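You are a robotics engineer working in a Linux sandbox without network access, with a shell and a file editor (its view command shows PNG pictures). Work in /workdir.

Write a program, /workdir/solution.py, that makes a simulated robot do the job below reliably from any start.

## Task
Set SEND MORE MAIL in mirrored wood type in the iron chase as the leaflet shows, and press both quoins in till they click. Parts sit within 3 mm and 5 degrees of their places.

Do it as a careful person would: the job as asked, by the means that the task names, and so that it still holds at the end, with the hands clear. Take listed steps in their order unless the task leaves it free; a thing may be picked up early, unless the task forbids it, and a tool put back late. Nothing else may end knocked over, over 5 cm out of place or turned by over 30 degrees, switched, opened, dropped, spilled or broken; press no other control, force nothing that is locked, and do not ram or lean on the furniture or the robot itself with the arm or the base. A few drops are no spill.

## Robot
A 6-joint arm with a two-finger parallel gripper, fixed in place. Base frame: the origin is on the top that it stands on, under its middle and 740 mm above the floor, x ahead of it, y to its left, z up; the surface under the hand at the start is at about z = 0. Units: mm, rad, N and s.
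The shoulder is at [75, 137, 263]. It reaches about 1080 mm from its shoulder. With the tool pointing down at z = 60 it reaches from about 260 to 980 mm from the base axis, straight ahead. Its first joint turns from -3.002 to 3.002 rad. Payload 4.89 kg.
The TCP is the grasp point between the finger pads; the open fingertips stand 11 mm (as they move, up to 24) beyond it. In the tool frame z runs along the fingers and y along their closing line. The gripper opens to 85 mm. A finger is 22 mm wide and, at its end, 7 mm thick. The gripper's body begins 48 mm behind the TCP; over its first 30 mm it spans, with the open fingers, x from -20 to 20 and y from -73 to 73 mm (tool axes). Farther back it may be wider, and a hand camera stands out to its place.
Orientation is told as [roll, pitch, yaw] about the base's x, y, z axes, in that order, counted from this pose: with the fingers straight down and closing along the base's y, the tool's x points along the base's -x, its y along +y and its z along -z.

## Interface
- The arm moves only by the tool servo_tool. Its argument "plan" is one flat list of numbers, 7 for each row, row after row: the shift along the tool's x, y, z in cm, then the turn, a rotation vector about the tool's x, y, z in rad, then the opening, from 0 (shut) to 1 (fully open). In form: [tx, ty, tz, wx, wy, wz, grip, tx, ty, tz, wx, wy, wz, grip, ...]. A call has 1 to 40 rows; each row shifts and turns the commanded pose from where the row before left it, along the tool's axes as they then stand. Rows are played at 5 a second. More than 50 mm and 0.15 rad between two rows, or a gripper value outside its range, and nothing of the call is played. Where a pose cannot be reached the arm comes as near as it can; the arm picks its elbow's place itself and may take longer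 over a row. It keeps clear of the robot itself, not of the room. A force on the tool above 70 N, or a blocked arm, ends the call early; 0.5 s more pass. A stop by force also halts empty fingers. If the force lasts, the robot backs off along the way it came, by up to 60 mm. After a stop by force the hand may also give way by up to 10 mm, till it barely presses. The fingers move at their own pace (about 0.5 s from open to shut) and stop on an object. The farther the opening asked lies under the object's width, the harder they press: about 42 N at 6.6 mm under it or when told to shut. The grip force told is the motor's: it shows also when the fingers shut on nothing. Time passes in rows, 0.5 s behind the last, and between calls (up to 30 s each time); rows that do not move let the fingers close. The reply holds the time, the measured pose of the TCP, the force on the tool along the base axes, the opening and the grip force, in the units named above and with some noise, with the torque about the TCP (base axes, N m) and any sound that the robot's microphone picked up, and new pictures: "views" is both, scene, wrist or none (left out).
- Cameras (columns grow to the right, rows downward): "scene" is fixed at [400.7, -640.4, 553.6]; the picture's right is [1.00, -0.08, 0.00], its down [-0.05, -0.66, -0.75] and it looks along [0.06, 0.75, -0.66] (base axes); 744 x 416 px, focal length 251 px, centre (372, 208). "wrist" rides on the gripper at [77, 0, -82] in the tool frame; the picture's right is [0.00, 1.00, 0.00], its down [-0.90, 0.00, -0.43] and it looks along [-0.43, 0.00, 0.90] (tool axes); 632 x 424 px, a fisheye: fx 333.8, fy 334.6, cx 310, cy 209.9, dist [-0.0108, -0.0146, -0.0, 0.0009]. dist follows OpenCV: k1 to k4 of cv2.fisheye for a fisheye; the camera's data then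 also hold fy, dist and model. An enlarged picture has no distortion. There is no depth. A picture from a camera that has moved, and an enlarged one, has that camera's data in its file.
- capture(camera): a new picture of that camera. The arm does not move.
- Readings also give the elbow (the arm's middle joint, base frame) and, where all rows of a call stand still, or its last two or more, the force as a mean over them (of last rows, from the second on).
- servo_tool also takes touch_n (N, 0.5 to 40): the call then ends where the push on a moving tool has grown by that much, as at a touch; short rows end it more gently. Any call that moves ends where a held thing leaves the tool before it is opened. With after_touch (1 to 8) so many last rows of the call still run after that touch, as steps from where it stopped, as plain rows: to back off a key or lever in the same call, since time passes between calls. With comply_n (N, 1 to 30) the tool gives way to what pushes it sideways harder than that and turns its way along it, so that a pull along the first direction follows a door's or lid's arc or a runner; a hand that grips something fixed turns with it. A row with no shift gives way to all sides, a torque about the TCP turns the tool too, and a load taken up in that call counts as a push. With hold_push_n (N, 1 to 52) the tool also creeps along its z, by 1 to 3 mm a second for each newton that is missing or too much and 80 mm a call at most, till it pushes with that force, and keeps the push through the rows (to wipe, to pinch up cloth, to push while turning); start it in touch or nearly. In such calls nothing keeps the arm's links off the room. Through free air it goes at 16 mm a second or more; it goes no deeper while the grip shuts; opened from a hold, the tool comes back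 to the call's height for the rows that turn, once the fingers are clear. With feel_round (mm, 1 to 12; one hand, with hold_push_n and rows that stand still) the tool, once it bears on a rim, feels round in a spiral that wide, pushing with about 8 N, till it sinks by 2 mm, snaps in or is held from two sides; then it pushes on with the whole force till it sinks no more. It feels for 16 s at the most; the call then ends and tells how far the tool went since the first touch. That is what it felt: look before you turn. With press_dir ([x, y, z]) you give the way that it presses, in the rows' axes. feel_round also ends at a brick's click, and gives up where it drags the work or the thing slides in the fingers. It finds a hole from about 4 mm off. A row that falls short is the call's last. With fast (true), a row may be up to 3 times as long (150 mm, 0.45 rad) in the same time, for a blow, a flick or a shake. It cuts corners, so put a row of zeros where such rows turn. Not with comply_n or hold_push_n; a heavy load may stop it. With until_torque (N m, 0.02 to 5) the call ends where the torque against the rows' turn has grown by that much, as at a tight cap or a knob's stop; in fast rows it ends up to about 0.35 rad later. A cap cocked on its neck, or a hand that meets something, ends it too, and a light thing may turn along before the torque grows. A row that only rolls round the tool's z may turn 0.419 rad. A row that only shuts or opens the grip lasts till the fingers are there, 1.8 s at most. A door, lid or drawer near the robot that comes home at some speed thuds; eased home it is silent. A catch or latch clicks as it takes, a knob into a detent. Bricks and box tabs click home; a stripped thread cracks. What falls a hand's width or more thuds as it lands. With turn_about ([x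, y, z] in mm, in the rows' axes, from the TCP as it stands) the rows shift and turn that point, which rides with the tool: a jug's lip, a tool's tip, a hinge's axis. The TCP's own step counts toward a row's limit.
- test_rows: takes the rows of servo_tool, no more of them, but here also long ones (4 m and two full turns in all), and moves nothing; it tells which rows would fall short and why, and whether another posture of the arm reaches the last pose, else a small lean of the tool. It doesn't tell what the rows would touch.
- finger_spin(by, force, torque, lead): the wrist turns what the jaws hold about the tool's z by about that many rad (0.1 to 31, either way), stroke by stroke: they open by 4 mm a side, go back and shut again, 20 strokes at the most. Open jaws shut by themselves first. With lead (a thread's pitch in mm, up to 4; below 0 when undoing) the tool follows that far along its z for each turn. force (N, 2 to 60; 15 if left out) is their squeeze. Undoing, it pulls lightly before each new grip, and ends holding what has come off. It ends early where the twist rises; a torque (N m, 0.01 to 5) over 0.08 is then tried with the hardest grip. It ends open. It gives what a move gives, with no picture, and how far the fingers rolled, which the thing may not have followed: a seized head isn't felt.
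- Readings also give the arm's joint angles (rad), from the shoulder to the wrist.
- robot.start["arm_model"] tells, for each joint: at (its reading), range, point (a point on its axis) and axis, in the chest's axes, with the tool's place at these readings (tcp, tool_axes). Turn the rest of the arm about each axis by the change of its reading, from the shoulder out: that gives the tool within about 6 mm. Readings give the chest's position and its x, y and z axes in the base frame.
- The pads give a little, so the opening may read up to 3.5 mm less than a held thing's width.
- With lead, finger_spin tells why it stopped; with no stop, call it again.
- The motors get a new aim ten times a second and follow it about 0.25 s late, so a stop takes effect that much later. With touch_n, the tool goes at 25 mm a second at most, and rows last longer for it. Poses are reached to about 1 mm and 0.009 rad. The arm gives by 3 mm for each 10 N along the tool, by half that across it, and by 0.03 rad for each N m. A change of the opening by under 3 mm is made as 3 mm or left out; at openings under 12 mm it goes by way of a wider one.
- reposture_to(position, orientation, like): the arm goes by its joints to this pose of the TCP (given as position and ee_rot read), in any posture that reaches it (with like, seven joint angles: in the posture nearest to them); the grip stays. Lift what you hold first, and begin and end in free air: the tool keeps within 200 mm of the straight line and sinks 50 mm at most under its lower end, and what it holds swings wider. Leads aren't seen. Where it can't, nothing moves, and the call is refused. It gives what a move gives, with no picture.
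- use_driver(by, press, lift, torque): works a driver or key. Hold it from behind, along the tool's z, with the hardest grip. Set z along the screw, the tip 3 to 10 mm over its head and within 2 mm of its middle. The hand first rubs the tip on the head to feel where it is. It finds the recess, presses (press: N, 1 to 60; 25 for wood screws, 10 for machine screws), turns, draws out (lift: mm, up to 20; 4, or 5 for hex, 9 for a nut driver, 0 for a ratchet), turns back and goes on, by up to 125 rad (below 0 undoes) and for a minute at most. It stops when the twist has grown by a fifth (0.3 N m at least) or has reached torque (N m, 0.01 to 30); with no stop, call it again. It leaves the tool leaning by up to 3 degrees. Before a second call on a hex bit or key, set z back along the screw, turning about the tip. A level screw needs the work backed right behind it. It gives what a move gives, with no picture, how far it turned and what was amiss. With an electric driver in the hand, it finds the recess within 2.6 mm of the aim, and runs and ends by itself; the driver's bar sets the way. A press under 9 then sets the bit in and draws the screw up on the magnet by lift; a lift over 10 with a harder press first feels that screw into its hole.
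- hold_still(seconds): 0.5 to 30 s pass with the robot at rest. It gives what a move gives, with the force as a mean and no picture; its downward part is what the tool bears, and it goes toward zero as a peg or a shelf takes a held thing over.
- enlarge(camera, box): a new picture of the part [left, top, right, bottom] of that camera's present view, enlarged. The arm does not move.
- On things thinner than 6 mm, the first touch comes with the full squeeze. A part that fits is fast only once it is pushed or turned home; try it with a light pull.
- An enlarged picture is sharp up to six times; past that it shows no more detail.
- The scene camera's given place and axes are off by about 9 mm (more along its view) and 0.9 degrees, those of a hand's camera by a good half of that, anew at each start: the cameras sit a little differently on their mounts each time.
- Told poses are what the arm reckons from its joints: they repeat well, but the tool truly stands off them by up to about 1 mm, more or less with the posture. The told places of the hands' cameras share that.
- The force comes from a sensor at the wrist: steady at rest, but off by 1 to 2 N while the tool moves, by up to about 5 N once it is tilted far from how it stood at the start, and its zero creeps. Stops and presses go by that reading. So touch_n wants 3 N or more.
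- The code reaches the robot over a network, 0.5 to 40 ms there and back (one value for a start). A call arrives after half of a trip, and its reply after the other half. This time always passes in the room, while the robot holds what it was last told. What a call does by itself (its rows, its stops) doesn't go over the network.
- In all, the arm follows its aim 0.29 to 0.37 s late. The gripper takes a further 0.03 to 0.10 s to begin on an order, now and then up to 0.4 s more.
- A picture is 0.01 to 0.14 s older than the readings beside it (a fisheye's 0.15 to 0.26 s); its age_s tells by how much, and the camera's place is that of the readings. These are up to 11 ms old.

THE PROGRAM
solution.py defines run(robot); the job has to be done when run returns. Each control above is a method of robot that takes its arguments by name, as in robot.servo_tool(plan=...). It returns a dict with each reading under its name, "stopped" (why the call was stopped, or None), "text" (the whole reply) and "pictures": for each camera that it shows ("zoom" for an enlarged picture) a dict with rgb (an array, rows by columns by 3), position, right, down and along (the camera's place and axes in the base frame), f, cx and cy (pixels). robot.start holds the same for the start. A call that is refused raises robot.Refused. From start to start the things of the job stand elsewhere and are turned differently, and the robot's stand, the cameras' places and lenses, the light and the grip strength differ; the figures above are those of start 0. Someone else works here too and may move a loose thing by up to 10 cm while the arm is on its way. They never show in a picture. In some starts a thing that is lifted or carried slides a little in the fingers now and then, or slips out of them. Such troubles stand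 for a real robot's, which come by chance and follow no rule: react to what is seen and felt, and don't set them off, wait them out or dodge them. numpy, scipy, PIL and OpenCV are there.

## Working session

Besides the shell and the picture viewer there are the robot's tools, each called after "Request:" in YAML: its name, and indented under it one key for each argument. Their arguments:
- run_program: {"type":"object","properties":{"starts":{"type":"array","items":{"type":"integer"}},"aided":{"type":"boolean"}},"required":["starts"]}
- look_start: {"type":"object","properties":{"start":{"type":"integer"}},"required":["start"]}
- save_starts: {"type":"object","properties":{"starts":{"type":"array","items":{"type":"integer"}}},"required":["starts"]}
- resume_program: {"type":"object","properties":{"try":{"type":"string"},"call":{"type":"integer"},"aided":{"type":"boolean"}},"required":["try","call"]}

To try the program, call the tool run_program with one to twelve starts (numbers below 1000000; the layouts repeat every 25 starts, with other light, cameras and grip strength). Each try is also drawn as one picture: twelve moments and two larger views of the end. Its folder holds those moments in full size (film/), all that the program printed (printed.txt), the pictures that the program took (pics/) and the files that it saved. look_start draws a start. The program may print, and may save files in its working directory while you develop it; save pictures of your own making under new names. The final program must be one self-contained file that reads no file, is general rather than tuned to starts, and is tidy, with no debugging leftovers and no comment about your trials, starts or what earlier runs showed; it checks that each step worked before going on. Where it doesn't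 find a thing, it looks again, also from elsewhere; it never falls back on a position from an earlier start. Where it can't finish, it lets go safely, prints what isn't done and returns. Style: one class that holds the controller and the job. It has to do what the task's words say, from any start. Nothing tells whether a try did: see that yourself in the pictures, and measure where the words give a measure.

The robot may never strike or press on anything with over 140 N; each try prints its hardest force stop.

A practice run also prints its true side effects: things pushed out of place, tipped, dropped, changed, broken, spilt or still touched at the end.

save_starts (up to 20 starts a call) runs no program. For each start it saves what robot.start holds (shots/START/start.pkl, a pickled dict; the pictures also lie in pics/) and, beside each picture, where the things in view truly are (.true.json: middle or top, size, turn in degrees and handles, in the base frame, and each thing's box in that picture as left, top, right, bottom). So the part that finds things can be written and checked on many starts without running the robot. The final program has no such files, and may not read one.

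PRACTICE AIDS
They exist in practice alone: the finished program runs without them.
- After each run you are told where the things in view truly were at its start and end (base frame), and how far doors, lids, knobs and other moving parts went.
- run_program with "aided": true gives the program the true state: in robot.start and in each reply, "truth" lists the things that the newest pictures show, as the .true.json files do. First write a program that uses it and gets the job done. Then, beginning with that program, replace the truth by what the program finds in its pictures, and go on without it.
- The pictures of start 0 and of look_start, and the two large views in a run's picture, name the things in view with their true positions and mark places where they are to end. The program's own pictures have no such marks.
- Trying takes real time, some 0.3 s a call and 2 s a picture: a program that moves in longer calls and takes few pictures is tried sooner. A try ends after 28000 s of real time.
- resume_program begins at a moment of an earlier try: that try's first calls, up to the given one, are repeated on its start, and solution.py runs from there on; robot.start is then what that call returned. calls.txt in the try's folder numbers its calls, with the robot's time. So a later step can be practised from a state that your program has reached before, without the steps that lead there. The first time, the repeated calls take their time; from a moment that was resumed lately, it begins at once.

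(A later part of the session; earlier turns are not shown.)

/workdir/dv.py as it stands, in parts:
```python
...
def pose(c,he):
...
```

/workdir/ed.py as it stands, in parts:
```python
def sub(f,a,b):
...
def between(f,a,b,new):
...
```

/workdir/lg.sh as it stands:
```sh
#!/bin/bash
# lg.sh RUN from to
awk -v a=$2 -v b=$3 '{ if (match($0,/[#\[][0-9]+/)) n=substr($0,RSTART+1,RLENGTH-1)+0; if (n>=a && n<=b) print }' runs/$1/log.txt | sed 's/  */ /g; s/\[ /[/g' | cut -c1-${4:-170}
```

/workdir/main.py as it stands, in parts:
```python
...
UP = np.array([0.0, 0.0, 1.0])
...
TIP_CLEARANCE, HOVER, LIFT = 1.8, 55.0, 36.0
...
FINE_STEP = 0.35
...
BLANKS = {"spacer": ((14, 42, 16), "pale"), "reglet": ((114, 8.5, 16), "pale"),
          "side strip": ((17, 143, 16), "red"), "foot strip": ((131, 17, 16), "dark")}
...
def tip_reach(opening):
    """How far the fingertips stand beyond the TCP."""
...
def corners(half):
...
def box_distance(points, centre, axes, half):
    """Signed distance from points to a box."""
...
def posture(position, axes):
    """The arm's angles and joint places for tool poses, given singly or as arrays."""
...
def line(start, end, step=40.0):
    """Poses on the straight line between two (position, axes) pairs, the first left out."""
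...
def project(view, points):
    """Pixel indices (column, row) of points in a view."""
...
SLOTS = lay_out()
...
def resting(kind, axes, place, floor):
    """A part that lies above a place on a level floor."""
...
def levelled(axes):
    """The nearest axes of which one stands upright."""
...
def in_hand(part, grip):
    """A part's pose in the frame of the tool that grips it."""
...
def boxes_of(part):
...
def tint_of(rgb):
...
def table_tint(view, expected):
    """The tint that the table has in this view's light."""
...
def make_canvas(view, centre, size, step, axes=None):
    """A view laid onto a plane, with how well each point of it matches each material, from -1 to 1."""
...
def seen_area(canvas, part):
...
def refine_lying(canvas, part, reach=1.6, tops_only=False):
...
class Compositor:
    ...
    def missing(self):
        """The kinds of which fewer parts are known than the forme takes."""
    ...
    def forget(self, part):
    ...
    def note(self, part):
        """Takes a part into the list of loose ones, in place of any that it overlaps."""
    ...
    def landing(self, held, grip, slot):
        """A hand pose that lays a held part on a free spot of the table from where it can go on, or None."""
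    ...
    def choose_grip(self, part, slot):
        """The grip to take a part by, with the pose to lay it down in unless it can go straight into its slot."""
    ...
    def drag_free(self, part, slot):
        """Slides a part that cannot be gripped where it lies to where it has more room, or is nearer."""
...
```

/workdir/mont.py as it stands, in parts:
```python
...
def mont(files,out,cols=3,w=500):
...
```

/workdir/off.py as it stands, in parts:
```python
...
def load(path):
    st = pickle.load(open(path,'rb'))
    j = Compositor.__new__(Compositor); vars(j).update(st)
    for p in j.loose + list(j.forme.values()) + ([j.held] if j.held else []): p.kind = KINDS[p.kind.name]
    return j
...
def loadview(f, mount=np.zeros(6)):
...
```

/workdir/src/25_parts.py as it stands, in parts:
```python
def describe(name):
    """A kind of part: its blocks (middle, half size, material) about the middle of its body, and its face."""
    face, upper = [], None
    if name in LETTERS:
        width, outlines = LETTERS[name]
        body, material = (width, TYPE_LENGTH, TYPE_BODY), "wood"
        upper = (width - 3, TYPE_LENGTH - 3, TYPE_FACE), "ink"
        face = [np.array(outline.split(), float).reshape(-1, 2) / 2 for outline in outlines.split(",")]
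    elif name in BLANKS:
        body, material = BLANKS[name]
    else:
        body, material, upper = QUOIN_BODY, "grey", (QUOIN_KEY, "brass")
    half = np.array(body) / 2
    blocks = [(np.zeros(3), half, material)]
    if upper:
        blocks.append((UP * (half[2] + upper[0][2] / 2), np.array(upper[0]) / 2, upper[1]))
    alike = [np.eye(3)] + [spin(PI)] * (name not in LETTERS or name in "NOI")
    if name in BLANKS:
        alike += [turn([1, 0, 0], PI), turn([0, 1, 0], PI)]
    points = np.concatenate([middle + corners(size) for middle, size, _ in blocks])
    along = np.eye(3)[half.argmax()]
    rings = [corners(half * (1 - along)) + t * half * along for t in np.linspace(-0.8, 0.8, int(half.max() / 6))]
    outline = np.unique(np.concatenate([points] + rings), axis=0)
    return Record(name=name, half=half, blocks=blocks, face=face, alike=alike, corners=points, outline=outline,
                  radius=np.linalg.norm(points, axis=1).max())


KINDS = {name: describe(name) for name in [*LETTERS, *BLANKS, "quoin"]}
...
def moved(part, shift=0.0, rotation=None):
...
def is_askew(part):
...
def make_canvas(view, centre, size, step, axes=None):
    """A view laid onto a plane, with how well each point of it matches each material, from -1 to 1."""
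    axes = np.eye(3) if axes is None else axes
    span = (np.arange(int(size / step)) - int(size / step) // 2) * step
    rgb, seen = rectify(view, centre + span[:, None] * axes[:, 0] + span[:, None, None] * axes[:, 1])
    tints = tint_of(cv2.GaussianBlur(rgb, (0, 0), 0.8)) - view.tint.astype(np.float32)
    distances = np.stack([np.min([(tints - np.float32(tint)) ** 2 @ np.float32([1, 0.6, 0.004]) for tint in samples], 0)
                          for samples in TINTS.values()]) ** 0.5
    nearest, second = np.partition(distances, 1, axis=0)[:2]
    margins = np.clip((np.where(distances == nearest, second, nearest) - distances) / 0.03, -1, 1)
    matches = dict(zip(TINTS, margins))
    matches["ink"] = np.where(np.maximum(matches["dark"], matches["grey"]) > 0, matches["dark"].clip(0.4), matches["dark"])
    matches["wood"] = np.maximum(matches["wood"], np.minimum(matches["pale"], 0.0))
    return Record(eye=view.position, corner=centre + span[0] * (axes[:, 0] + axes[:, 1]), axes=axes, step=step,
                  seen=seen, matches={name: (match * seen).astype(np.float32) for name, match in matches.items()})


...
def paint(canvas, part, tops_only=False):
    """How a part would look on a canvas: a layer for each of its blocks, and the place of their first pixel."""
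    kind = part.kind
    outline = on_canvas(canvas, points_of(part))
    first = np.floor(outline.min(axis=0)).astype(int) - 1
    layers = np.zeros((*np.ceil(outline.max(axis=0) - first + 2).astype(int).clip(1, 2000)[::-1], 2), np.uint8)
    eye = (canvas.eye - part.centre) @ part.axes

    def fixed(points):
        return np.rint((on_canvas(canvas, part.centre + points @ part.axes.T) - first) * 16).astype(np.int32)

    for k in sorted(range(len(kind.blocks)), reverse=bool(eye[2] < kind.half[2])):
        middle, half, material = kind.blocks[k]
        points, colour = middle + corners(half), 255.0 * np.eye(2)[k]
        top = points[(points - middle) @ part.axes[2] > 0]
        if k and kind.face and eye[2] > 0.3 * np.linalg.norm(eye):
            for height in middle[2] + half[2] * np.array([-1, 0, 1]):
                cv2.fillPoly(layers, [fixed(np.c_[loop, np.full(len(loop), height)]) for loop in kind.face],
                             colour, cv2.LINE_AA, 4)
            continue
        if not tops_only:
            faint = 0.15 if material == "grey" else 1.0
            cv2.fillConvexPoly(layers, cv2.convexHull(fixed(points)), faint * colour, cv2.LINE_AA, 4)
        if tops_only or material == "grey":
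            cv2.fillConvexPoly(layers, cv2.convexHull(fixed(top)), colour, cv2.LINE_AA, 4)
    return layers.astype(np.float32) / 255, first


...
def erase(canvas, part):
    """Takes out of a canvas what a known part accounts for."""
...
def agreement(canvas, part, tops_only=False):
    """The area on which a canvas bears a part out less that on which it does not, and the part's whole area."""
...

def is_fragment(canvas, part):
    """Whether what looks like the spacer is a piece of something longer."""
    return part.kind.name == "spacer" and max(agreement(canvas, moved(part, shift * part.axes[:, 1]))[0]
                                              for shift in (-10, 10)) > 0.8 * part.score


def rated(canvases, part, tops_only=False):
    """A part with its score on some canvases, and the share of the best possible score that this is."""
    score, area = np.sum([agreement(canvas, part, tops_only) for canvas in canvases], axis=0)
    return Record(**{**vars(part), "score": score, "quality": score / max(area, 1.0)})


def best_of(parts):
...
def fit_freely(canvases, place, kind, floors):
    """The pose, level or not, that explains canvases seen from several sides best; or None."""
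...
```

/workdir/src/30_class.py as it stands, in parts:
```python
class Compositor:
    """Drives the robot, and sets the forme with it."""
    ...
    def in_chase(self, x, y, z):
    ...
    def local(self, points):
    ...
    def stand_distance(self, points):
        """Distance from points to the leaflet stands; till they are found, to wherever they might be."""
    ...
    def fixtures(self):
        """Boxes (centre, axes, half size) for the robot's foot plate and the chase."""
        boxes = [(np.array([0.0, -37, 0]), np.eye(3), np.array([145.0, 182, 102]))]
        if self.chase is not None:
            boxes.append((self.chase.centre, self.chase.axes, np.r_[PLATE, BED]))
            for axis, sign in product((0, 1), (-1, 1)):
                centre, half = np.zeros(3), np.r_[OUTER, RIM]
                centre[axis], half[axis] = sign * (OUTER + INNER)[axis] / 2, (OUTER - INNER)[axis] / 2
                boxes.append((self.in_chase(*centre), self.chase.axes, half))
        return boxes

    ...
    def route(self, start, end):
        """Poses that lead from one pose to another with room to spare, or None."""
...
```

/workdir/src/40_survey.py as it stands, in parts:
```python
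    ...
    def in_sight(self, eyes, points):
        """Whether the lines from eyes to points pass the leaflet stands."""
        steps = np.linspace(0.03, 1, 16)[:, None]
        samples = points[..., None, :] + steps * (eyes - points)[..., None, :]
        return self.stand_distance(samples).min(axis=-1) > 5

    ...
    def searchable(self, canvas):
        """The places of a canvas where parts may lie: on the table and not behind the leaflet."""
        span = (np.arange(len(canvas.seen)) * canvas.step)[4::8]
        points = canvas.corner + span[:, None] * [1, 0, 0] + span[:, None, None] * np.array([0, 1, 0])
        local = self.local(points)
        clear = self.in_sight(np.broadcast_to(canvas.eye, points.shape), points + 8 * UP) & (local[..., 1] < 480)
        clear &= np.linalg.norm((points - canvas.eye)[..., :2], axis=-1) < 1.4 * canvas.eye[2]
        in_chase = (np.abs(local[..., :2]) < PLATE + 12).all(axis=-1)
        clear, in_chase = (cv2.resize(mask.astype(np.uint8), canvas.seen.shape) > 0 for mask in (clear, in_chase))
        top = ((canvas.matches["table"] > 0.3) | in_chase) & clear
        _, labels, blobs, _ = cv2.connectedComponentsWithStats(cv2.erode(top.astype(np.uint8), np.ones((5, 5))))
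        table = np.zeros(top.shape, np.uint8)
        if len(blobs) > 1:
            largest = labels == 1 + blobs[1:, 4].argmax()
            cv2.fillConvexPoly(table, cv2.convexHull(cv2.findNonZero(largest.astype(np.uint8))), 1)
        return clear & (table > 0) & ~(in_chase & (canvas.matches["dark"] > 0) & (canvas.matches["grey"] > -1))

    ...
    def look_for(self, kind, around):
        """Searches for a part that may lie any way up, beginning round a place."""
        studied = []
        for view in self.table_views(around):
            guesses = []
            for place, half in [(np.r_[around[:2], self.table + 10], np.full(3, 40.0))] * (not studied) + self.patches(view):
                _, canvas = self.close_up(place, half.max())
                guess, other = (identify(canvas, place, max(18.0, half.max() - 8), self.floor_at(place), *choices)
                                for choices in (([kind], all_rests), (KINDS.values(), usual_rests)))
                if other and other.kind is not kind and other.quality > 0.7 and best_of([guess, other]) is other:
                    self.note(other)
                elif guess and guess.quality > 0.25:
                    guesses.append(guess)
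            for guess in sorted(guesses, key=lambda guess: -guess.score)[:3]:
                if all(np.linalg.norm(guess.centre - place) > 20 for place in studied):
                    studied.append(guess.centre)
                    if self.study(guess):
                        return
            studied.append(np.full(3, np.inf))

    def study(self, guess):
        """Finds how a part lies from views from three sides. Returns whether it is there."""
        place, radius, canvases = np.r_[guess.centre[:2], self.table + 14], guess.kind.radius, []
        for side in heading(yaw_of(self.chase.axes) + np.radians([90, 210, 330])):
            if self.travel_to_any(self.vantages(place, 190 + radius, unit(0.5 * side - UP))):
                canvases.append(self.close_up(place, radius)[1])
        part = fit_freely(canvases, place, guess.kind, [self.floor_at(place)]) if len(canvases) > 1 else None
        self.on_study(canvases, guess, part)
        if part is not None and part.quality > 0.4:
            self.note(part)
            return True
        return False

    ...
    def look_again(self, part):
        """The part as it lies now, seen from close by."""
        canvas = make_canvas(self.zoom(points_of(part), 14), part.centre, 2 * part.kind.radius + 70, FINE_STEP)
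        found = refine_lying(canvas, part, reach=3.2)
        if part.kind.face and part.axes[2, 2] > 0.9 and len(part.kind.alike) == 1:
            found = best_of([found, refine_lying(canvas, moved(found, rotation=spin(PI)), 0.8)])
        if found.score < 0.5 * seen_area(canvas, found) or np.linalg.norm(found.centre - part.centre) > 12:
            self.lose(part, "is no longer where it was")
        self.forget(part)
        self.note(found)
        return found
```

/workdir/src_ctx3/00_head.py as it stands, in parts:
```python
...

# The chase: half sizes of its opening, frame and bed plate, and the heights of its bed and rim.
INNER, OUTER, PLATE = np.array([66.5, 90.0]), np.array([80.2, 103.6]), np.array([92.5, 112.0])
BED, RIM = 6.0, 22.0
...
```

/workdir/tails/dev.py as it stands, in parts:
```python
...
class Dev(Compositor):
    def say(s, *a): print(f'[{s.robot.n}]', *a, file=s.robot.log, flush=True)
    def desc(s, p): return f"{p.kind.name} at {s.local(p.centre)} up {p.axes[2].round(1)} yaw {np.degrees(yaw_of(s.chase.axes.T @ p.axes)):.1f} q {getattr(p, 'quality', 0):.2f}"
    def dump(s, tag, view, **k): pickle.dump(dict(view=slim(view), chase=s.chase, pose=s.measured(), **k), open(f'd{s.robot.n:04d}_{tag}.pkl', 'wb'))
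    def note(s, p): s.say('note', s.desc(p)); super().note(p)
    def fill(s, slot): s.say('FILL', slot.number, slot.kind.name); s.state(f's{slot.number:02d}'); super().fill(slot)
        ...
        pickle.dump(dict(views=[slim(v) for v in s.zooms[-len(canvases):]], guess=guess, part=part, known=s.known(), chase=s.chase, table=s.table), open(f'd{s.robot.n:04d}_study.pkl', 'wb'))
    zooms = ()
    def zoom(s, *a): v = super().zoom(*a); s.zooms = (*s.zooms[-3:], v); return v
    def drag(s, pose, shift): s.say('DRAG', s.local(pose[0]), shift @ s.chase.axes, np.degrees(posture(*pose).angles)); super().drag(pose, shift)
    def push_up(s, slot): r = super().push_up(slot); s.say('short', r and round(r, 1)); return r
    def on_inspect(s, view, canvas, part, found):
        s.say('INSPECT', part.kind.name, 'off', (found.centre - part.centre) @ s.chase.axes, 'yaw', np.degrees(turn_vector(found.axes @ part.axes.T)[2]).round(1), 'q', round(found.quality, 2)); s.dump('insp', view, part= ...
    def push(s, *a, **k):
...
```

```bash
cd /workdir; sed -i 's/j = Compositor.__new__(Compositor); vars(j).update(st)/j = Compositor.__new__(Compositor); j.shunned = []; j.lost = None; vars(j).update(st)/' off.py
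cat > t7.py <<'EOF'
from off import *
def fake_drag(s, pose, shift): print('   drag', shift @ s.chase.axes, np.degrees(posture(*pose).angles), s.route((s.position, s.axes), (pose[0] + LIFT * UP, pose[1])) is not None)
Compositor.drag = fake_drag; Compositor.look_again = lambda s, p: p
verbose = '-v' in sys.argv
for path in [a for a in sys.argv[1:] if a != '-v']:
    j = load(path); print(path, [k.name for k in j.missing()]); T = time.time(); steps = []
    for slot in SLOTS:
        if not [p for p in j.loose if p.kind is slot.kind]: continue
        for step in range(6):
            part = [p for p in j.loose if p.kind is slot.kind][-1]
            t = time.time(); g = j.choose_grip(part, slot); dt = time.time()-t
            if g is None:
                print(slot.number, slot.kind.name, 'NONE', j.local(part.centre), np.linalg.norm(part.centre).round(), f'{dt:.1f}s'); j.opening = 0.0
                try: j.drag_free(part, slot)
                except RuntimeError as e: print(e); break
                continue
            j.opening = g.opening; r = j.route((j.position,j.axes),(g.position-HOVER*g.axes[:,2], g.axes))
            if verbose or r is None: print(slot.number, slot.kind.name, j.local(part.centre), 'r', np.linalg.norm(part.centre).round(), 'ang', np.degrees(posture(g.position,g.axes).angles), 'op', g.opening, 'tip', (g.position+tip_reach(g.width)*g.axes[:,2]-part.centre)@part.axes, 'end', None if g.landing is None else (np.degrees(g.end_pitch).round(), j.local(g.landing[0])), f'{dt:.1f}s', 'route', None if r is None else len(r[0]))
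            j.forget(part); held = j.held = in_hand(part, g); j.opening = g.width
            end = g.landing or g.end; r = j.route((g.position + LIFT * UP, g.axes), (end[0] + (LIFT if g.landing else 10) * UP, end[1])); j.held = None
            if r is None: print(slot.number, 'NO LADEN ROUTE')
            if g.landing is None:
                j.position, j.axes = g.end; j.position = j.position + 30*UP
                j.forme[slot.number] = Record(kind=slot.kind, centre=j.in_chase(*slot.centre), axes=j.chase.axes); break
            pos, ax = g.landing
            part = resting(part.kind, levelled(ax@held.axes), pos+ax@held.centre, j.table); j.note(part)
            j.position, j.axes = pos-HOVER*ax[:,2], ax
        steps.append(step + 1)
    print(steps, round(time.time() - T))
EOF
python3 t7.py runs/018_start{1,3,4,7}/state_survey.pkl runs/017_start10/state_survey.pkl runs/015_start0/state_survey.pkl 2>&1 | cut -c1-170 | tail -50
```

```text
runs/018_start1/state_survey.pkl []
9 reglet NONE [ 205.7 -261.6    4.3] 1022.0 0.2s
   drag [-64.7  26.8   0. ] [-11.   28.6  -0.  -91.7] True
18 quoin NONE [428.  -32.1   9. ] 1050.0 0.4s
   drag [-101.6   42.1    0. ] [  8.   28.6  -0.  -91.7] True
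[1, 1, 1, 1, 3, 1, 1, 1, 1, 4, 2, 1, 1, 1, 1, 1, 1, 3, 4] 6
runs/018_start3/state_survey.pkl []
[1, 1, 1, 1, 3, 1, 1, 1, 1, 3, 1, 1, 1, 1, 1, 1, 2, 3, 2] 3
runs/018_start4/state_survey.pkl []
[1, 1, 2, 2, 3, 1, 2, 2, 2, 3, 1, 1, 1, 1, 1, 1, 1, 2, 2] 8
runs/018_start7/state_survey.pkl []
[1, 2, 1, 1, 3, 1, 1, 1, 2, 3, 2, 1, 2, 1, 1, 1, 1, 2, 2] 6
runs/017_start10/state_survey.pkl []
[2, 1, 1, 1, 3, 1, 1, 1, 1, 3, 1, 1, 1, 1, 1, 1, 2, 3, 2] 4
runs/015_start0/state_survey.pkl []
[1, 1, 1, 1, 3, 1, 1, 1, 1, 3, 1, 1, 1, 1, 1, 1, 1, 3, 3] 4
```

Request:
resume_program:
  try: "015_start0"
  call: 72
  aided: true

```text
start 0: the program crashed; ended at 515 s after 222 calls; force stops 0; side effects: none; picture: runs/022_start0/film.png
truly, at the start (base frame, mm): side furniture strip middle [917.0, -63.0, 8.0], turned 36.0 degrees; letter s block middle [747.0, -319.0, 12.0], turned -57.0 degrees; letter e block middle [719.0, -251.0, 12.0], turned -12.0 degrees; letter n block middle [663.0, -217.0, 12.0], turned 105.0 degrees; letter d block middle [506.0, -429.0, 12.0], turned -88.0 degrees; thin reglet strip middle [961.0, 187.0, 4.0], turned -137.0 degrees; letter m block middle [616.0, -515.0, 12.0], turned 96.0 degrees; letter o block middle [903.0, -315.0, 12.0], turned 99.0 degrees; letter r block middle [533.0, -157.0, 12.0], turned -2.0 degrees; letter e block middle [896.0, -187.0, 12.0], turned -109.0 degrees; thin reglet strip middle [1081.0, -171.0, 4.0], turned 13.0 degrees; letter m block middle [583.0, -370.0, 12.0], turned 27.0 degrees; letter a block middle [381.0, -135.0, 12.0], turned 86.0 degrees; letter i block middle [611.0, -259.0, 12.0], turned 25.0 degrees; letter l block middle [819.0, -283.0, 12.0], turned 33.0 degrees; blank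 spacer middle [826.0, 119.0, 8.0], turned 146.0 degrees
truly, at the end (base frame, mm): side furniture strip middle [917.0, -63.0, 8.0], turned 36.0 degrees; letter s block middle [747.0, -319.0, 12.0], turned -57.0 degrees; letter e block middle [719.0, -251.0, 12.0], turned -12.0 degrees; letter n block middle [663.0, -217.0, 12.0], turned 105.0 degrees; letter d block middle [506.0, -429.0, 12.0], turned -88.0 degrees; thin reglet strip middle [961.0, 187.0, 4.0], turned -137.0 degrees; letter m block middle [616.0, -515.0, 12.0], turned 96.0 degrees; letter o block middle [903.0, -315.0, 12.0], turned 99.0 degrees; letter r block middle [533.0, -157.0, 12.0], turned -2.0 degrees; letter e block middle [896.0, -187.0, 12.0], turned -109.0 degrees; thin reglet strip middle [1081.0, -171.0, 4.0], turned 13.0 degrees; letter m block middle [583.0, -370.0, 12.0], turned 27.0 degrees; letter a block middle [381.0, -135.0, 12.0], turned 86.0 degrees; letter i block middle [611.0, -259.0, 12.0], turned 25.0 degrees; letter l block middle [819.0, -283.0, 12.0], turned 33.0 degrees; blank spacer middle [826.0, 119.0, 8.0], turned 146.0 degrees
101 the quoin is no longer where it was
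162 the quoin is no longer where it was
176 the quoin is no longer where it was
189 the quoin is no longer where it was
203 the quoin is no longer where it was
216 the quoin is no longer where it was
229 the quoin is no longer where it was
242 the quoin is no longer where it was
255 the quoin is no longer where it was
269 the quoin is no longer where it was
283 the quoin is no longer where it was
Traceback (most recent call last):
  File "solution.py", line 1790, in run
    j.fill(slot); p = j.forme[17]; print(j.desc(p), j.true_near(p))
    ~~~~~~^^^^^^
  File "solution.py", line 1751, in fill
    def fill(s, slot): s.say('FILL', slot.number, slot.kind.name); s.state(f's{slot.number:02d}'); super().fill(slot)
                                                                                                   ~~~~~~~~~~~~^^^^^^
  File "solution.py", line 1716, in fill
    raise RuntimeError(f"the {slot.kind.name} could not be set")
RuntimeError: the quoin could not be set
```

```bash
cd /workdir; ./lg.sh 022_start0 73 180 | grep -v -E "^ ?#" | head -40; ./lg.sh 022_start0 88 101; ls runs/022_start0 | head -30
```

```text
[73] FILL 17 quoin
[73] grip quoin at [130.2 45.1 9. ] up [0. 1. 0.] yaw 158.3 q 0.79 (array([-6.9, 0. , 0. , -120.2]), np.float64(0.0), np.float64(50.0), array([-348.8, 52.5, 24.8])) 0.7s
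[75] note quoin at [130.1 43.8 9. ] up [0. 1. 0.] yaw 157.7 q 0.79
[85] note quoin at [-350.7 51.3 9. ] up [-0. 1. -0.] yaw 90.2 q 0.00
[86] grip quoin at [-350.7 51.3 9. ] up [-0. 1. -0.] yaw 90.2 q 0.00 (array([-29.7, -14.6, -43. , -69.1]), np.float64(-0.7853981633974483), np.float64(50.0), array([-361.
[88] note quoin at [-350.3 50.1 9. ] up [-0. 1. -0.] yaw 90.2 q 0.77
[98] note quoin at [-349.7 52. 7. ] up [0. -0. 1.] yaw 45.2 q 0.00
[99] grip quoin at [-349.7 52. 7. ] up [0. -0. 1.] yaw 45.2 q 0.00 (array([-50.3, 0. , 0. , -140.5]), 0.0, np.float64(32.0), None) 0.0s
[101] TROUBLE the quoin is no longer where it was
[114] STUDY quoin at [-350.4 51.8 7. ] up [0. 0. 1.] yaw 45.6 q 0.43 -> quoin at [-349.8 51.3 7. ] up [-0. 0. 1.] yaw 45.6 q 0.13 False 
[150] note foot strip at [-554.2 462.8 8. ] up [0. 0. 1.] yaw 134.8 q 0.84
[160] grip quoin at [373.1 -9.3 9. ] up [0. 1. 0.] yaw 49.6 q 0.59 (array([2.1, 30. , 1.3, -2.2]), np.float64(-0.5235987755982955), np.float64(50.0), array([-350. , 59.3,
[162] TROUBLE the quoin is no longer where it was
[174] STUDY quoin at [371.2 -9.9 9. ] up [0. 1. 0.] yaw 49.4 q 0.81 -> quoin at [372.5 -10.2 9. ] up [-0. 1. 0.] yaw 49.1 q 0.77 False 
[174] note quoin at [372.5 -10.2 9. ] up [-0. 1. 0.] yaw 49.1 q 0.77
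[174] grip quoin at [372.5 -10.2 9. ] up [-0. 1. 0.] yaw 49.1 q 0.77 (array([2.1, 30. , 1. , -1.7]), np.float64(-0.5235987755982988), np.float64(50.0), array([-350. , 59.
[176] TROUBLE the quoin is no longer where it was
 #88 enlarge
[88] note quoin at [-350.3 50.1 9. ] up [-0. 1. -0.] yaw 90.2 q 0.77
 #89 t125 rows1 [-312. 50. 44.9] F [-1.5, -0.7, -0.2] op 50.0 0.1 
 #90 t126 rows6 T [-331.1 50. 25.7] F [-1.5, -0.2, -0.2] op 50.0 0.2 
 #91 t128 rows1 [-331.1 49.9 25.8] F [-1.2, -0.8, 0.2] op 36.0 33.6 
 #92 t129 rows2 [-331.1 49.9 25.8] F [-1.0, -0.5, 0.3] op 36.0 33.9 
 #93 t130 rows3 [-331.6 50.3 61.6] F [-1.7, -0.2, -1.2] op 36.0 33.2 
 #94 t136 rows29 [-362. 64.3 61.4] F [0.7, 0.2, 0.1] op 36.0 33.4 
 #95 t138 rows6 T [-361.9 64.2 34.4] F [0.3, 0.2, 0.5] op 36.0 34.0 
 #96 t140 rows6 T [-361.7 63.8 25.9] F [0.4, 0.1, 2.0] op 36.0 33.7 
 #97 t141 rows1 [-361.6 63.9 24.9] F [0.0, 0.5, 1.1] op 50.0 0.0 
 #98 t142 rows2 [-361.6 63.9 25. ] F [0.1, 0.0, 1.0] op 50.0 0.1 
[98] note quoin at [-349.7 52. 7. ] up [0. -0. 1.] yaw 45.2 q 0.00
 #99 t144 rows4 [-389.2 91.1 63.9] F [1.0, -0.2, 0.5] op 50.0 0.1 
[99] grip quoin at [-349.7 52. 7. ] up [0. -0. 1.] yaw 45.2 q 0.00 (array([-50.3, 0. , 0. , -140.5]), 0.0, np.float64(32.0), None) 0.0s
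 #100 t150 rows26 [-349.3 52.3 95.4] F [-0.5, 0.0, 0.4] op 32.0 0.0 
 #101 enlarge
[101] TROUBLE the quoin is no longer where it was
calls.txt
d0114_study.pkl
d0174_study.pkl
d0187_study.pkl
d0201_study.pkl
d0214_study.pkl
d0227_study.pkl
d0240_study.pkl
d0253_study.pkl
d0267_study.pkl
d0281_study.pkl
d0294_study.pkl
film
film.png
log.txt
pics
printed.txt
solution.py
state_s17.pkl
```

```bash
cd /workdir; cat > st.py <<'EOF'
# st.py dumps... -> v/a.png : views of study dumps with the fitted part drawn, and the material map
from off import *
from mont import mont
PAL = dict(table=(90, 120, 90), grey=(160, 160, 160), wood=(40, 140, 230), dark=(40, 20, 60), pale=(170, 230, 250), red=(30, 30, 200), brass=(0, 255, 255))
def fat(d):
    v = Record(**d); v.rgb = v.rgb.astype(np.float32); v.free = np.unpackbits(v.free)[:v.shape[0]*v.shape[1]].reshape(v.shape) > 0; return v
def overlay(v, parts, col=(0,255,0)):
    im = v.rgb.astype(np.uint8)[:, :, ::-1].copy()
    for p in parts:
        for c, a, h in boxes_of(p):
            q = project(v, c + corners(h) @ a.T)
            for i in range(8):
                for b in (1, 2, 4):
                    if not i & b: cv2.line(im, tuple(np.rint(q[i]*8).astype(int).tolist()), tuple(np.rint(q[i|b]*8).astype(int).tolist()), col, 1, cv2.LINE_AA, 3)
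    return im
def matmap(v, place, size):
    c = make_canvas(v, place, size, FINE_STEP, v.axes); names = list(PAL)
    return np.array([PAL[n] for n in names], np.uint8)[np.argmax([c.matches[n] for n in names], 0)] * c.seen[..., None].astype(np.uint8)
if __name__ == '__main__':
    ims = []
    for f in sys.argv[1:]:
        d = pickle.load(open(f, 'rb')); vs = [fat(v) for v in d.get('views', [d.get('view')])]; p = d['part'] or d['guess']
        ims += [overlay(v, [p]) for v in vs] + [matmap(v, p.centre, 2 * p.kind.radius + 50) for v in vs]
    mont(ims, 'v/a.png', 6, 260)
EOF
python3 st.py runs/022_start0/d0114_study.pkl runs/022_start0/d0174_study.pkl; ls runs/022_start0/pics | grep png | head -20 | tr '\n' ' '; grep -n enlarge runs/022_start0/calls.txt | head -12 | tr '\n' ' '
```

```text
088_zoom.png 089_wrist.png 092_zoom.png 108_zoom.png 123_zoom.png 127_wrist.png 128_zoom.png 129_zoom.png 130_zoom.png 131_zoom.png 133_zoom.png 136_zoom.png 138_zoom.png 141_wrist.png 142_zoom.png 144_wrist.png 145_zoom.png 146_zoom.png 147_zoom.png 150_wrist.png 7:7 18.4 s enlarge 9:9 22.2 s enlarge 11:11 27.2 s enlarge 13:13 31.1 s enlarge 15:15 34.9 s enlarge 17:17 39.1 s enlarge 19:19 42.7 s enlarge 43:43 81.2 s enlarge 44:44 81.9 s enlarge 45:45 82.5 s enlarge 46:46 83.1 s enlarge 47:47 83.7 s enlarge 
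```

View /workdir/v/a.png

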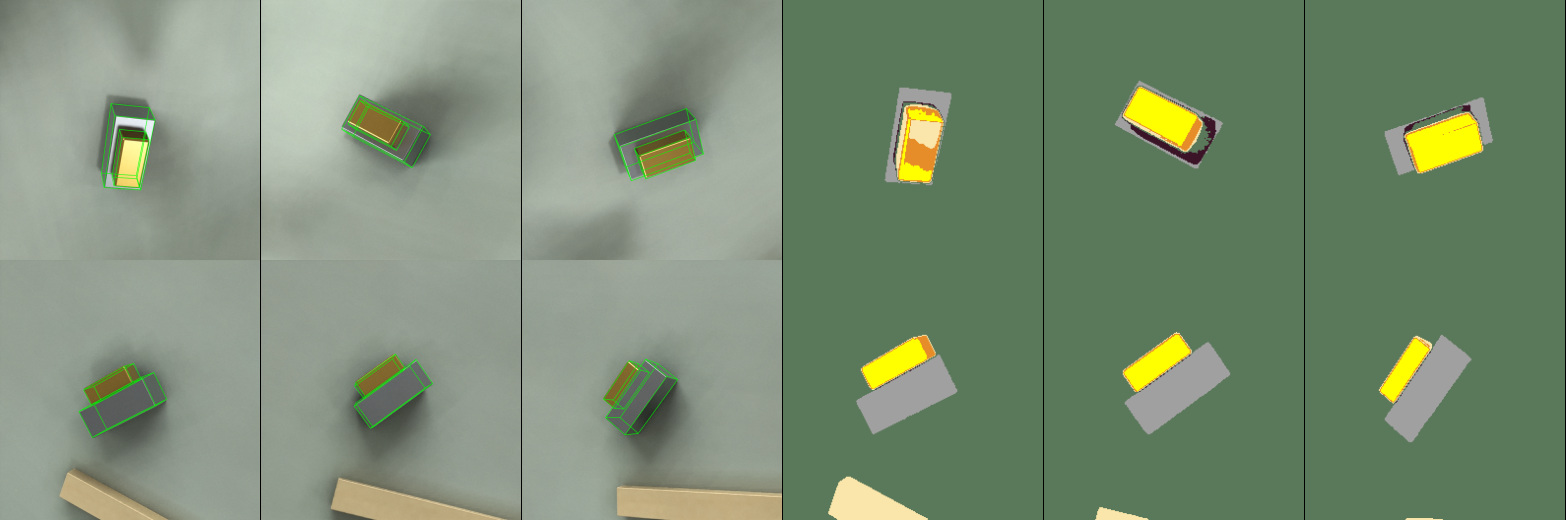

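```bash
cd /workdir; ls runs/022_start0/pics | grep png | sed -n 20,60p | tr '\n' ' '; grep -E "enlarge|capture" runs/022_start0/log.txt | head -45 | tr -d ' ' | tr '\n' ' '
```

```text
150_wrist.png 151_zoom.png 152_zoom.png 153_zoom.png 154_zoom.png 155_zoom.png 157_wrist.png 158_zoom.png 161_wrist.png 162_zoom.png 163_zoom.png 165_wrist.png 166_zoom.png 167_zoom.png 168_zoom.png 171_wrist.png 172_zoom.png 174_wrist.png 177_wrist.png 178_zoom.png 179_zoom.png 180_zoom.png 181_zoom.png 182_zoom.png 184_wrist.png 185_zoom.png 186_zoom.png 189_wrist.png 190_zoom.png 192_zoom.png 196_wrist.png 197_zoom.png 198_zoom.png 199_zoom.png 201_zoom.png 203_zoom.png 205_zoom.png 208_zoom.png 211_wrist.png 212_zoom.png 213_zoom.png #73capture #75enlarge #88enlarge #101enlarge #104capture #105enlarge #106enlarge #107enlarge #108enlarge #110enlarge #112enlarge #114enlarge #116capture #117enlarge #119capture #120enlarge #121enlarge #122enlarge #124capture #125enlarge #126enlarge #127enlarge #128enlarge #129enlarge #131capture #132enlarge #134capture #135enlarge #136enlarge #138capture #139enlarge #140enlarge #141enlarge #143capture #144enlarge #146capture #148capture #149enlarge #150enlarge #151enlarge #152enlarge #153enlarge #155capture #156enlarge #157enlarge 
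```

```bash
cd /workdir; python3 mont.py v/a.png 5 300 runs/022_start0/pics/{092,108,123,192,208}_zoom.png
```

```text
(no output)
```

View /workdir/v/a.png

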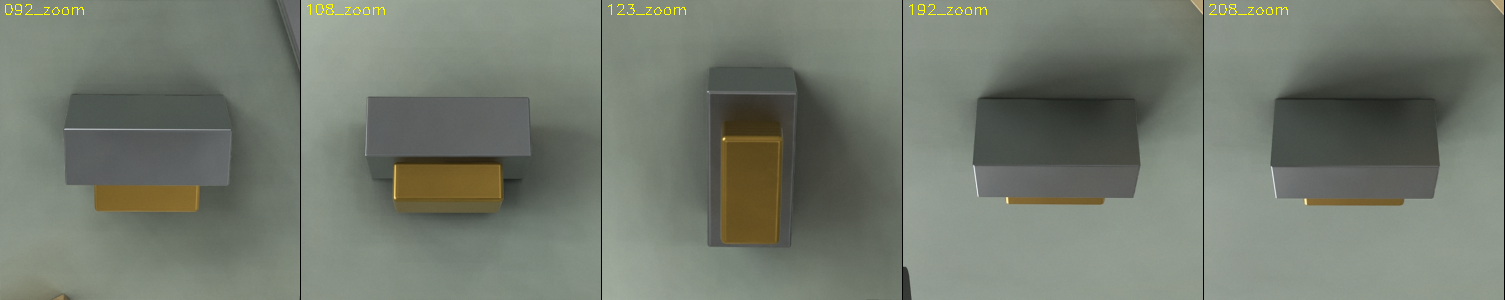

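```bash
cd /workdir; cat > t13.py <<'EOF'
from st import *
j = load('runs/022_start0/state_s17.pkl')
def lv(f):
    v = loadview(f, j.mount); v.tint = table_tint(v, j.tint); return v
p1 = pickle.load(open('runs/022_start0/d0114_study.pkl','rb'))['part']; p2 = pickle.load(open('runs/022_start0/d0174_study.pkl','rb'))['part']
ims=[]
for f,p in (('123',p1),('192',p2)):
    v = lv(f'runs/022_start0/pics/{f}_zoom.png'); c = make_canvas(v, p.centre, 2*p.kind.radius+70, FINE_STEP)
    q = refine_lying(c, p, 3.2); print(q.score, q.quality, seen_area(c,q), q.centre-p.centre)
    t = tint_of(cv2.GaussianBlur(v.rgb,(0,0),1.5)) - v.tint
    ims += [overlay(v,[q]), matmap(v, p.centre, 80), np.clip(128+t[...,::-1]*[100,800,800],0,255).astype(np.uint8)]
mont(ims,'v/a.png',6,260)
EOF
python3 t13.py
```

```text
194.39733154296871 0.2639797744755909 736.4099462890624 [ 0.  -0.1  0. ]
281.8241194534301 0.3300849022265763 853.7928198242187 [-0.2 -0.6  0. ]
```

View /workdir/v/a.png

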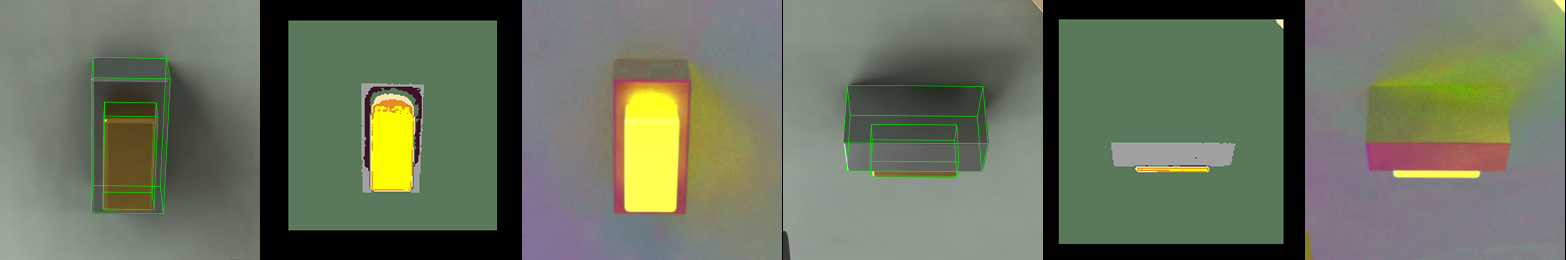

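```bash
cd /workdir; cat > t14.py <<'EOF'
from off import *
import glob
for f in glob.glob('runs/01[578]_*/state_survey.pkl'):
    j = load(f)
    if j.loose: L = np.array([j.local(p.centre) for p in j.loose]); print(f, L.min(0)[:2], L.max(0)[:2], np.linalg.norm(L,axis=1).max().round())
EOF
python3 t14.py; python3 mont.py v/a.png 3 400 runs/022_start0/pics/177_wrist.png runs/022_start0/pics/17[89]_zoom.png
```

```text
runs/015_start0/state_survey.pkl [-425.  -290.3] [373.1 231.5] 457.0
runs/018_start7/state_survey.pkl [-444.3 -267.8] [373.5 233.1] 449.0
runs/017_start10/state_survey.pkl [-437.3 -293.8] [376.5 274.2] 459.0
runs/018_start3/state_survey.pkl [-441.  -285.2] [468.9 184.6] 489.0
runs/018_start4/state_survey.pkl [-457.1 -299. ] [354.6 237.1] 471.0
runs/018_start5/state_survey.pkl [-473.1 -251.7] [364.4 220.7] 494.0
runs/015_start10/state_survey.pkl [-439.3 -295.1] [373.7 273.2] 458.0
runs/018_start1/state_survey.pkl [-463.9 -261.6] [428.  222.7] 468.0
```

View /workdir/v/a.png

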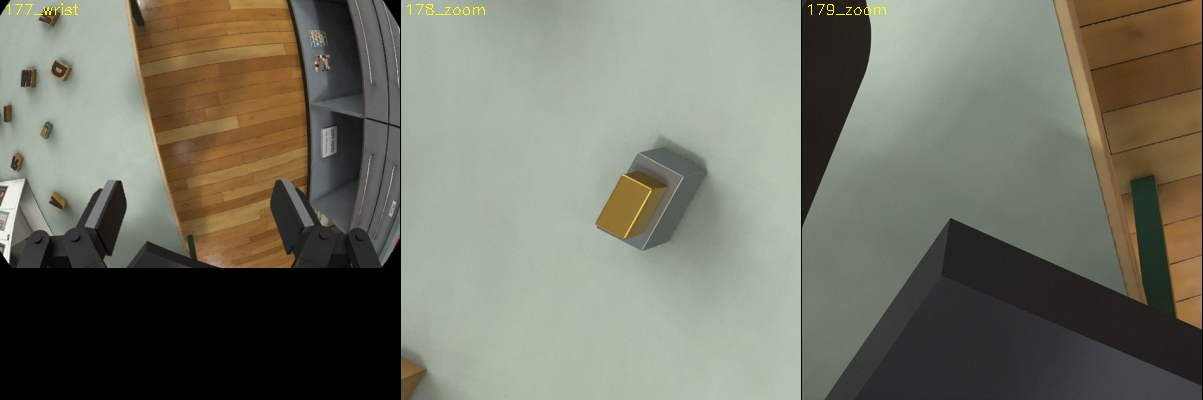

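```bash
cd /workdir; cat > /tmp/e2.py <<'EOF'
import sys; sys.path.insert(0,'/workdir')
from ed import *
between('25_parts.py','def is_fragment(','def rated(','''def is_fragment(canvas, part):
    """Whether what looks like a plain part is a piece of something bigger."""
    shifts = [s * half * axis for axis, half in zip(part.axes.T, part.kind.half) for s in (-0.5, 0.5) if abs(axis[2]) < 0.5]
    return part.kind.name in BLANKS and max(agreement(canvas, moved(part, s))[0] for s in shifts) > 0.88 * part.score


''')
sub('25_parts.py','''    matches["wood"] = np.maximum(matches["wood"], np.minimum(matches["pale"], 0.0))
''','''    warm = np.max([matches[name] for name in ("wood", "pale", "brass", "dark")], axis=0)
    matches["steel"] = np.maximum(matches["grey"], np.minimum(warm, 0.1))       # bright metal mirrors what is near
    matches["brass"] = np.maximum(matches["brass"], np.minimum(warm, 0.0))
    matches["wood"] = np.maximum(matches["wood"], np.minimum(matches["pale"], 0.0))
''')
sub('25_parts.py','QUOIN_BODY, "grey",','QUOIN_BODY, "steel",')
sub('25_parts.py','faint = 0.15 if material == "grey" else 1.0','faint = 0.06 if material == "steel" else 1.0')
sub('25_parts.py','if tops_only or material == "grey":','if tops_only or material == "steel":')
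sub('40_survey.py','found.score < 0.5 * seen_area(canvas, found) or','found.score < 0.35 * seen_area(canvas, found) or')
sub('40_survey.py','''        clear = self.in_sight(np.broadcast_to(canvas.eye, points.shape), points + 8 * UP) & (local[..., 1] < 480)
''','''        clear = self.in_sight(np.broadcast_to(canvas.eye, points.shape), points + 8 * UP)
        clear &= (local[..., 1] < 420) & (np.linalg.norm(local, axis=-1) < 680)
''')
sub('40_survey.py','''        """Whether the lines from eyes to points pass the leaflet stands."""''','''        """Whether the lines from eyes to points pass the leaflet stands and the robot's foot."""''')
sub('40_survey.py','''        return self.stand_distance(samples).min(axis=-1) > 5''','''        return np.minimum(self.stand_distance(samples), box_distance(samples, *ROBOT_FOOT)).min(axis=-1) > 5''')
sub('30_class.py','boxes = [(np.array([0.0, -37, 0]), np.eye(3), np.array([145.0, 182, 102]))]','boxes = [ROBOT_FOOT]')
sub('00_head.py','''
# The chase: half''','''ROBOT_FOOT = np.array([0.0, -37, 0]), np.eye(3), np.array([145.0, 182, 102])    # middle, axes and half size

# The chase: half''')
sub('40_survey.py','''                if other and other.kind is not kind and other.quality > 0.7 and best_of([guess, other]) is other:
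                    self.note(other)
                elif guess and guess.quality > 0.25:''','''                if other and other.kind is not kind and other.quality > 0.7 and best_of([guess, other]) is other:
                    if not is_fragment(canvas, other):
                        self.note(other)
                elif guess and guess.quality > 0.25 and not is_fragment(canvas, guess):''')
sub('40_survey.py','part is not None and part.quality > 0.4:','part is not None and part.quality > 0.35:')
f='/workdir/tails/dev.py'
sub(f,"    zooms = ()\n","""    zooms = ()
    def lose(s, part, reason):
        if s.zooms: s.dump('lose', s.zooms[-1], part=part)
        super().lose(part, reason)
""")
EOF
python3 /tmp/e2.py; ./build.sh tails/x.py; python3 t13.py; cat t5.py | head -30; time python3 t5.py .35 | tail -8
cat > t15.py <<'EOF'
from st import *
for f in sys.argv[1:]:
    d = pickle.load(open(f,'rb')); g = d['guess']; place = np.r_[g.centre[:2], 14]; kind = KINDS[g.kind.name]; t=time.time()
    cs = [make_canvas(fat(v), place, 2*kind.radius+90, FINE_STEP) for v in d['views']]
    for c in cs:
        for p in d['known']:
            p.kind = KINDS[p.kind.name]
            if np.linalg.norm(p.centre - place) < p.kind.radius + kind.radius + 60:
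                q = refine_lying(c, p, 0.8)
                if q.score > 0.4 * seen_area(c, q): erase(c, q)
    fl = d['table'] + BED * (np.abs(((place - d['chase'].centre) @ d['chase'].axes)[:2]) < OUTER).all()
    p = fit_freely(cs, place, kind, [fl]); print(f, kind.name, (p.centre - d['chase'].centre) @ d['chase'].axes, p.axes[2].round(2)*100, round(p.quality,2), is_askew(p), round(time.time()-t,1))
    d['part'] = p; pickle.dump(d, open('/tmp/' + f.split('/')[-1], 'wb'))
EOF
python3 t15.py runs/022_start0/d01{14,74}_study.pkl
```

```text
162.1026409912109 0.19887088446564094 815.1149999999999 [ 0.  -0.1  0. ]
-506.40332870483394 -0.3040306482401334 1665.6324999999997 [ 0.  -0.4  0. ]
from t3 import *
import sys
ims=[];errs=[];T=0
for f,v,t in items():
    v.tint=table_tint(v,np.array([-.03,.11,4.9])); c=np.array(t['centre'],float); t0=time.time()
    cv=make_canvas(v,np.r_[c[:2],12],max(t['size'])+60,float(sys.argv[1]))
    p=identify(cv,np.r_[c[:2]+[4,-5],12],14,0,KINDS.values(),usual_rests); T+=time.time()-t0
    dy=np.degrees(wrap(yaw_of(p.axes)-np.radians(t['yaw']))); 
    if len(p.kind.alike)>1: dy=(dy+90)%180-90
    e=p.centre-c; errs.append((e[0],e[1],dy,p.quality))
    bad=p.kind.name!=kname(t) or abs(dy)>2.5 or p.quality<.55
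    if bad: print(f,t['name'],p.kind.name,e,round(dy,1),round(p.quality,2))
    if bad or len(errs)%12==0: i=classmap(cv); outline(i,cv,p); ims.append(i[::-1])
errs=np.array(errs); print(len(errs),T/len(errs),np.median(abs(errs),0),np.percentile(abs(errs),90,axis=0),errs[:,3].min()); mont(ims[:30],'v/a.png',6,250)
runs/022_start0/d0114_study.pkl quoin [-349.9   51.6    7. ] [ -0.  -0. 100.] 0.45 False 1.6
runs/022_start0/d0174_study.pkl quoin [372.7 -10.1   9. ] [ -0. 100.  -0.] 0.84 False 1.2Traceback (most recent call last):
  File "/workdir/t5.py", line 13, in <module>
    if bad or len(errs)%12==0: i=classmap(cv); outline(i,cv,p); ims.append(i[::-1])
                                 ~~~~~~~~^^^^
  File "/workdir/dd.py", line 15, in classmap
    k=np.argmax(list(c.matches.values()),0); i=np.array([PAL[n] for n in c.matches],np.uint8)[k]; i[~c.seen]=0; return i
                                                         ~~~^^^
KeyError: 'steel'

real	0m4.545s
user	0m4.587s
sys	0m0.120s
```

```bash
cd /workdir; sed -i 's/^for f,p in/p1.kind = p2.kind = KINDS["quoin"]\nfor f,p in/' t13.py; python3 t13.py; sed -i 's/^PAL *= *dict(/PAL=dict(steel=(200,200,200),/' dd.py; grep -c steel dd.py;  python3 t5.py .35 2>&1 | tail -8
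```

```text
369.3295558929443 0.5072734890927266 728.0679235839842 [ 0.  -0.1  0. ]
400.47832489013666 0.5218409627319462 767.4337292480468 [-0.2 -0.6  0. ]
1
014_start9 letter n block N [ 1.8  -0.06 -2.  ] 2.7 0.71
013_start4 letter l block L [ 0.79 -1.89 -2.  ] -3.1 0.7
122 0.3558353478791284 [0.79 1.08 0.51 0.76] [2.9  2.67 1.44 0.93] 0.5761250729561272
```

Request:
resume_program:
  try: "015_start0"
  call: 72

```text
start 0: the program ran to its end; ended at 219 s after 93 calls; force stops 0; side effects: none; picture: runs/023_start0/film.png
truly, at the start (base frame, mm): side furniture strip middle [917.0, -63.0, 8.0], turned 36.0 degrees; letter s block middle [747.0, -319.0, 12.0], turned -57.0 degrees; letter e block middle [719.0, -251.0, 12.0], turned -12.0 degrees; letter n block middle [663.0, -217.0, 12.0], turned 105.0 degrees; letter d block middle [506.0, -429.0, 12.0], turned -88.0 degrees; thin reglet strip middle [961.0, 187.0, 4.0], turned -137.0 degrees; letter m block middle [616.0, -515.0, 12.0], turned 96.0 degrees; letter o block middle [903.0, -315.0, 12.0], turned 99.0 degrees; letter r block middle [533.0, -157.0, 12.0], turned -2.0 degrees; letter e block middle [896.0, -187.0, 12.0], turned -109.0 degrees; thin reglet strip middle [1081.0, -171.0, 4.0], turned 13.0 degrees; letter m block middle [583.0, -370.0, 12.0], turned 27.0 degrees; letter a block middle [381.0, -135.0, 12.0], turned 86.0 degrees; letter i block middle [611.0, -259.0, 12.0], turned 25.0 degrees; letter l block middle [819.0, -283.0, 12.0], turned 33.0 degrees; blank spacer middle [826.0, 119.0, 8.0], turned 146.0 degrees
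truly, at the end (base frame, mm): side furniture strip middle [917.0, -63.0, 8.0], turned 36.0 degrees; letter s block middle [747.0, -319.0, 12.0], turned -57.0 degrees; letter e block middle [719.0, -251.0, 12.0], turned -12.0 degrees; letter n block middle [663.0, -217.0, 12.0], turned 105.0 degrees; letter d block middle [506.0, -429.0, 12.0], turned -88.0 degrees; thin reglet strip middle [961.0, 187.0, 4.0], turned -137.0 degrees; letter m block middle [616.0, -515.0, 12.0], turned 96.0 degrees; letter o block middle [903.0, -315.0, 12.0], turned 99.0 degrees; letter r block middle [533.0, -157.0, 12.0], turned -2.0 degrees; letter e block middle [896.0, -187.0, 12.0], turned -109.0 degrees; thin reglet strip middle [1081.0, -171.0, 4.0], turned 13.0 degrees; letter m block middle [583.0, -370.0, 12.0], turned 27.0 degrees; letter a block middle [381.0, -135.0, 12.0], turned 86.0 degrees; letter i block middle [611.0, -259.0, 12.0], turned 25.0 degrees; letter l block middle [819.0, -283.0, 12.0], turned 33.0 degrees; blank spacer middle [826.0, 119.0, 8.0], turned 146.0 degrees
quoin at [ 32.9 -80.8  13. ] up [0. 0. 1.] yaw 0.3 q 0.74 
30.2 [-0.2, 0.3, 3.2] [] None
30.2 [-1.2, 0.4, 5.3] [] None
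30.1 [-1.8, 0.4, 7.0] [] None
30.1 [-3.4, 0.7, 11.0] [] None
30.0 [-4.4, 1.3, 13.4] [] None
30.0 [-5.2, 1.2, 15.3] [] None
30.0 [-5.8, 1.6, 17.4] [] None
29.9 [-6.4, 1.8, 19.3] [] None
29.9 [-7.3, 2.0, 21.5] [] None
29.8 [-8.6, 2.3, 25.0] [] None
28.8 [-10.8, 2.1, 25.8] [] None
28.8 [-9.8, 2.8, 27.2] [] None
28.8 [-10.2, 2.8, 29.4] [] None
28.8 [-11.3, 3.2, 31.5] [] None
28.8 [-12.9, 3.4, 35.4] [] None
28.8 [-13.8, 3.6, 37.4] [] None
28.8 [-14.5, 4.0, 39.8] [] None
28.8 [-15.6, 4.1, 41.5] [] None
28.8 [-16.3, 4.2, 43.7] [] None
28.8 [-17.7, 4.7, 47.1] [] None
28.8 [-18.7, 4.8, 49.3] [] None
28.7 [-19.4, 5.1, 51.6] [] None
```

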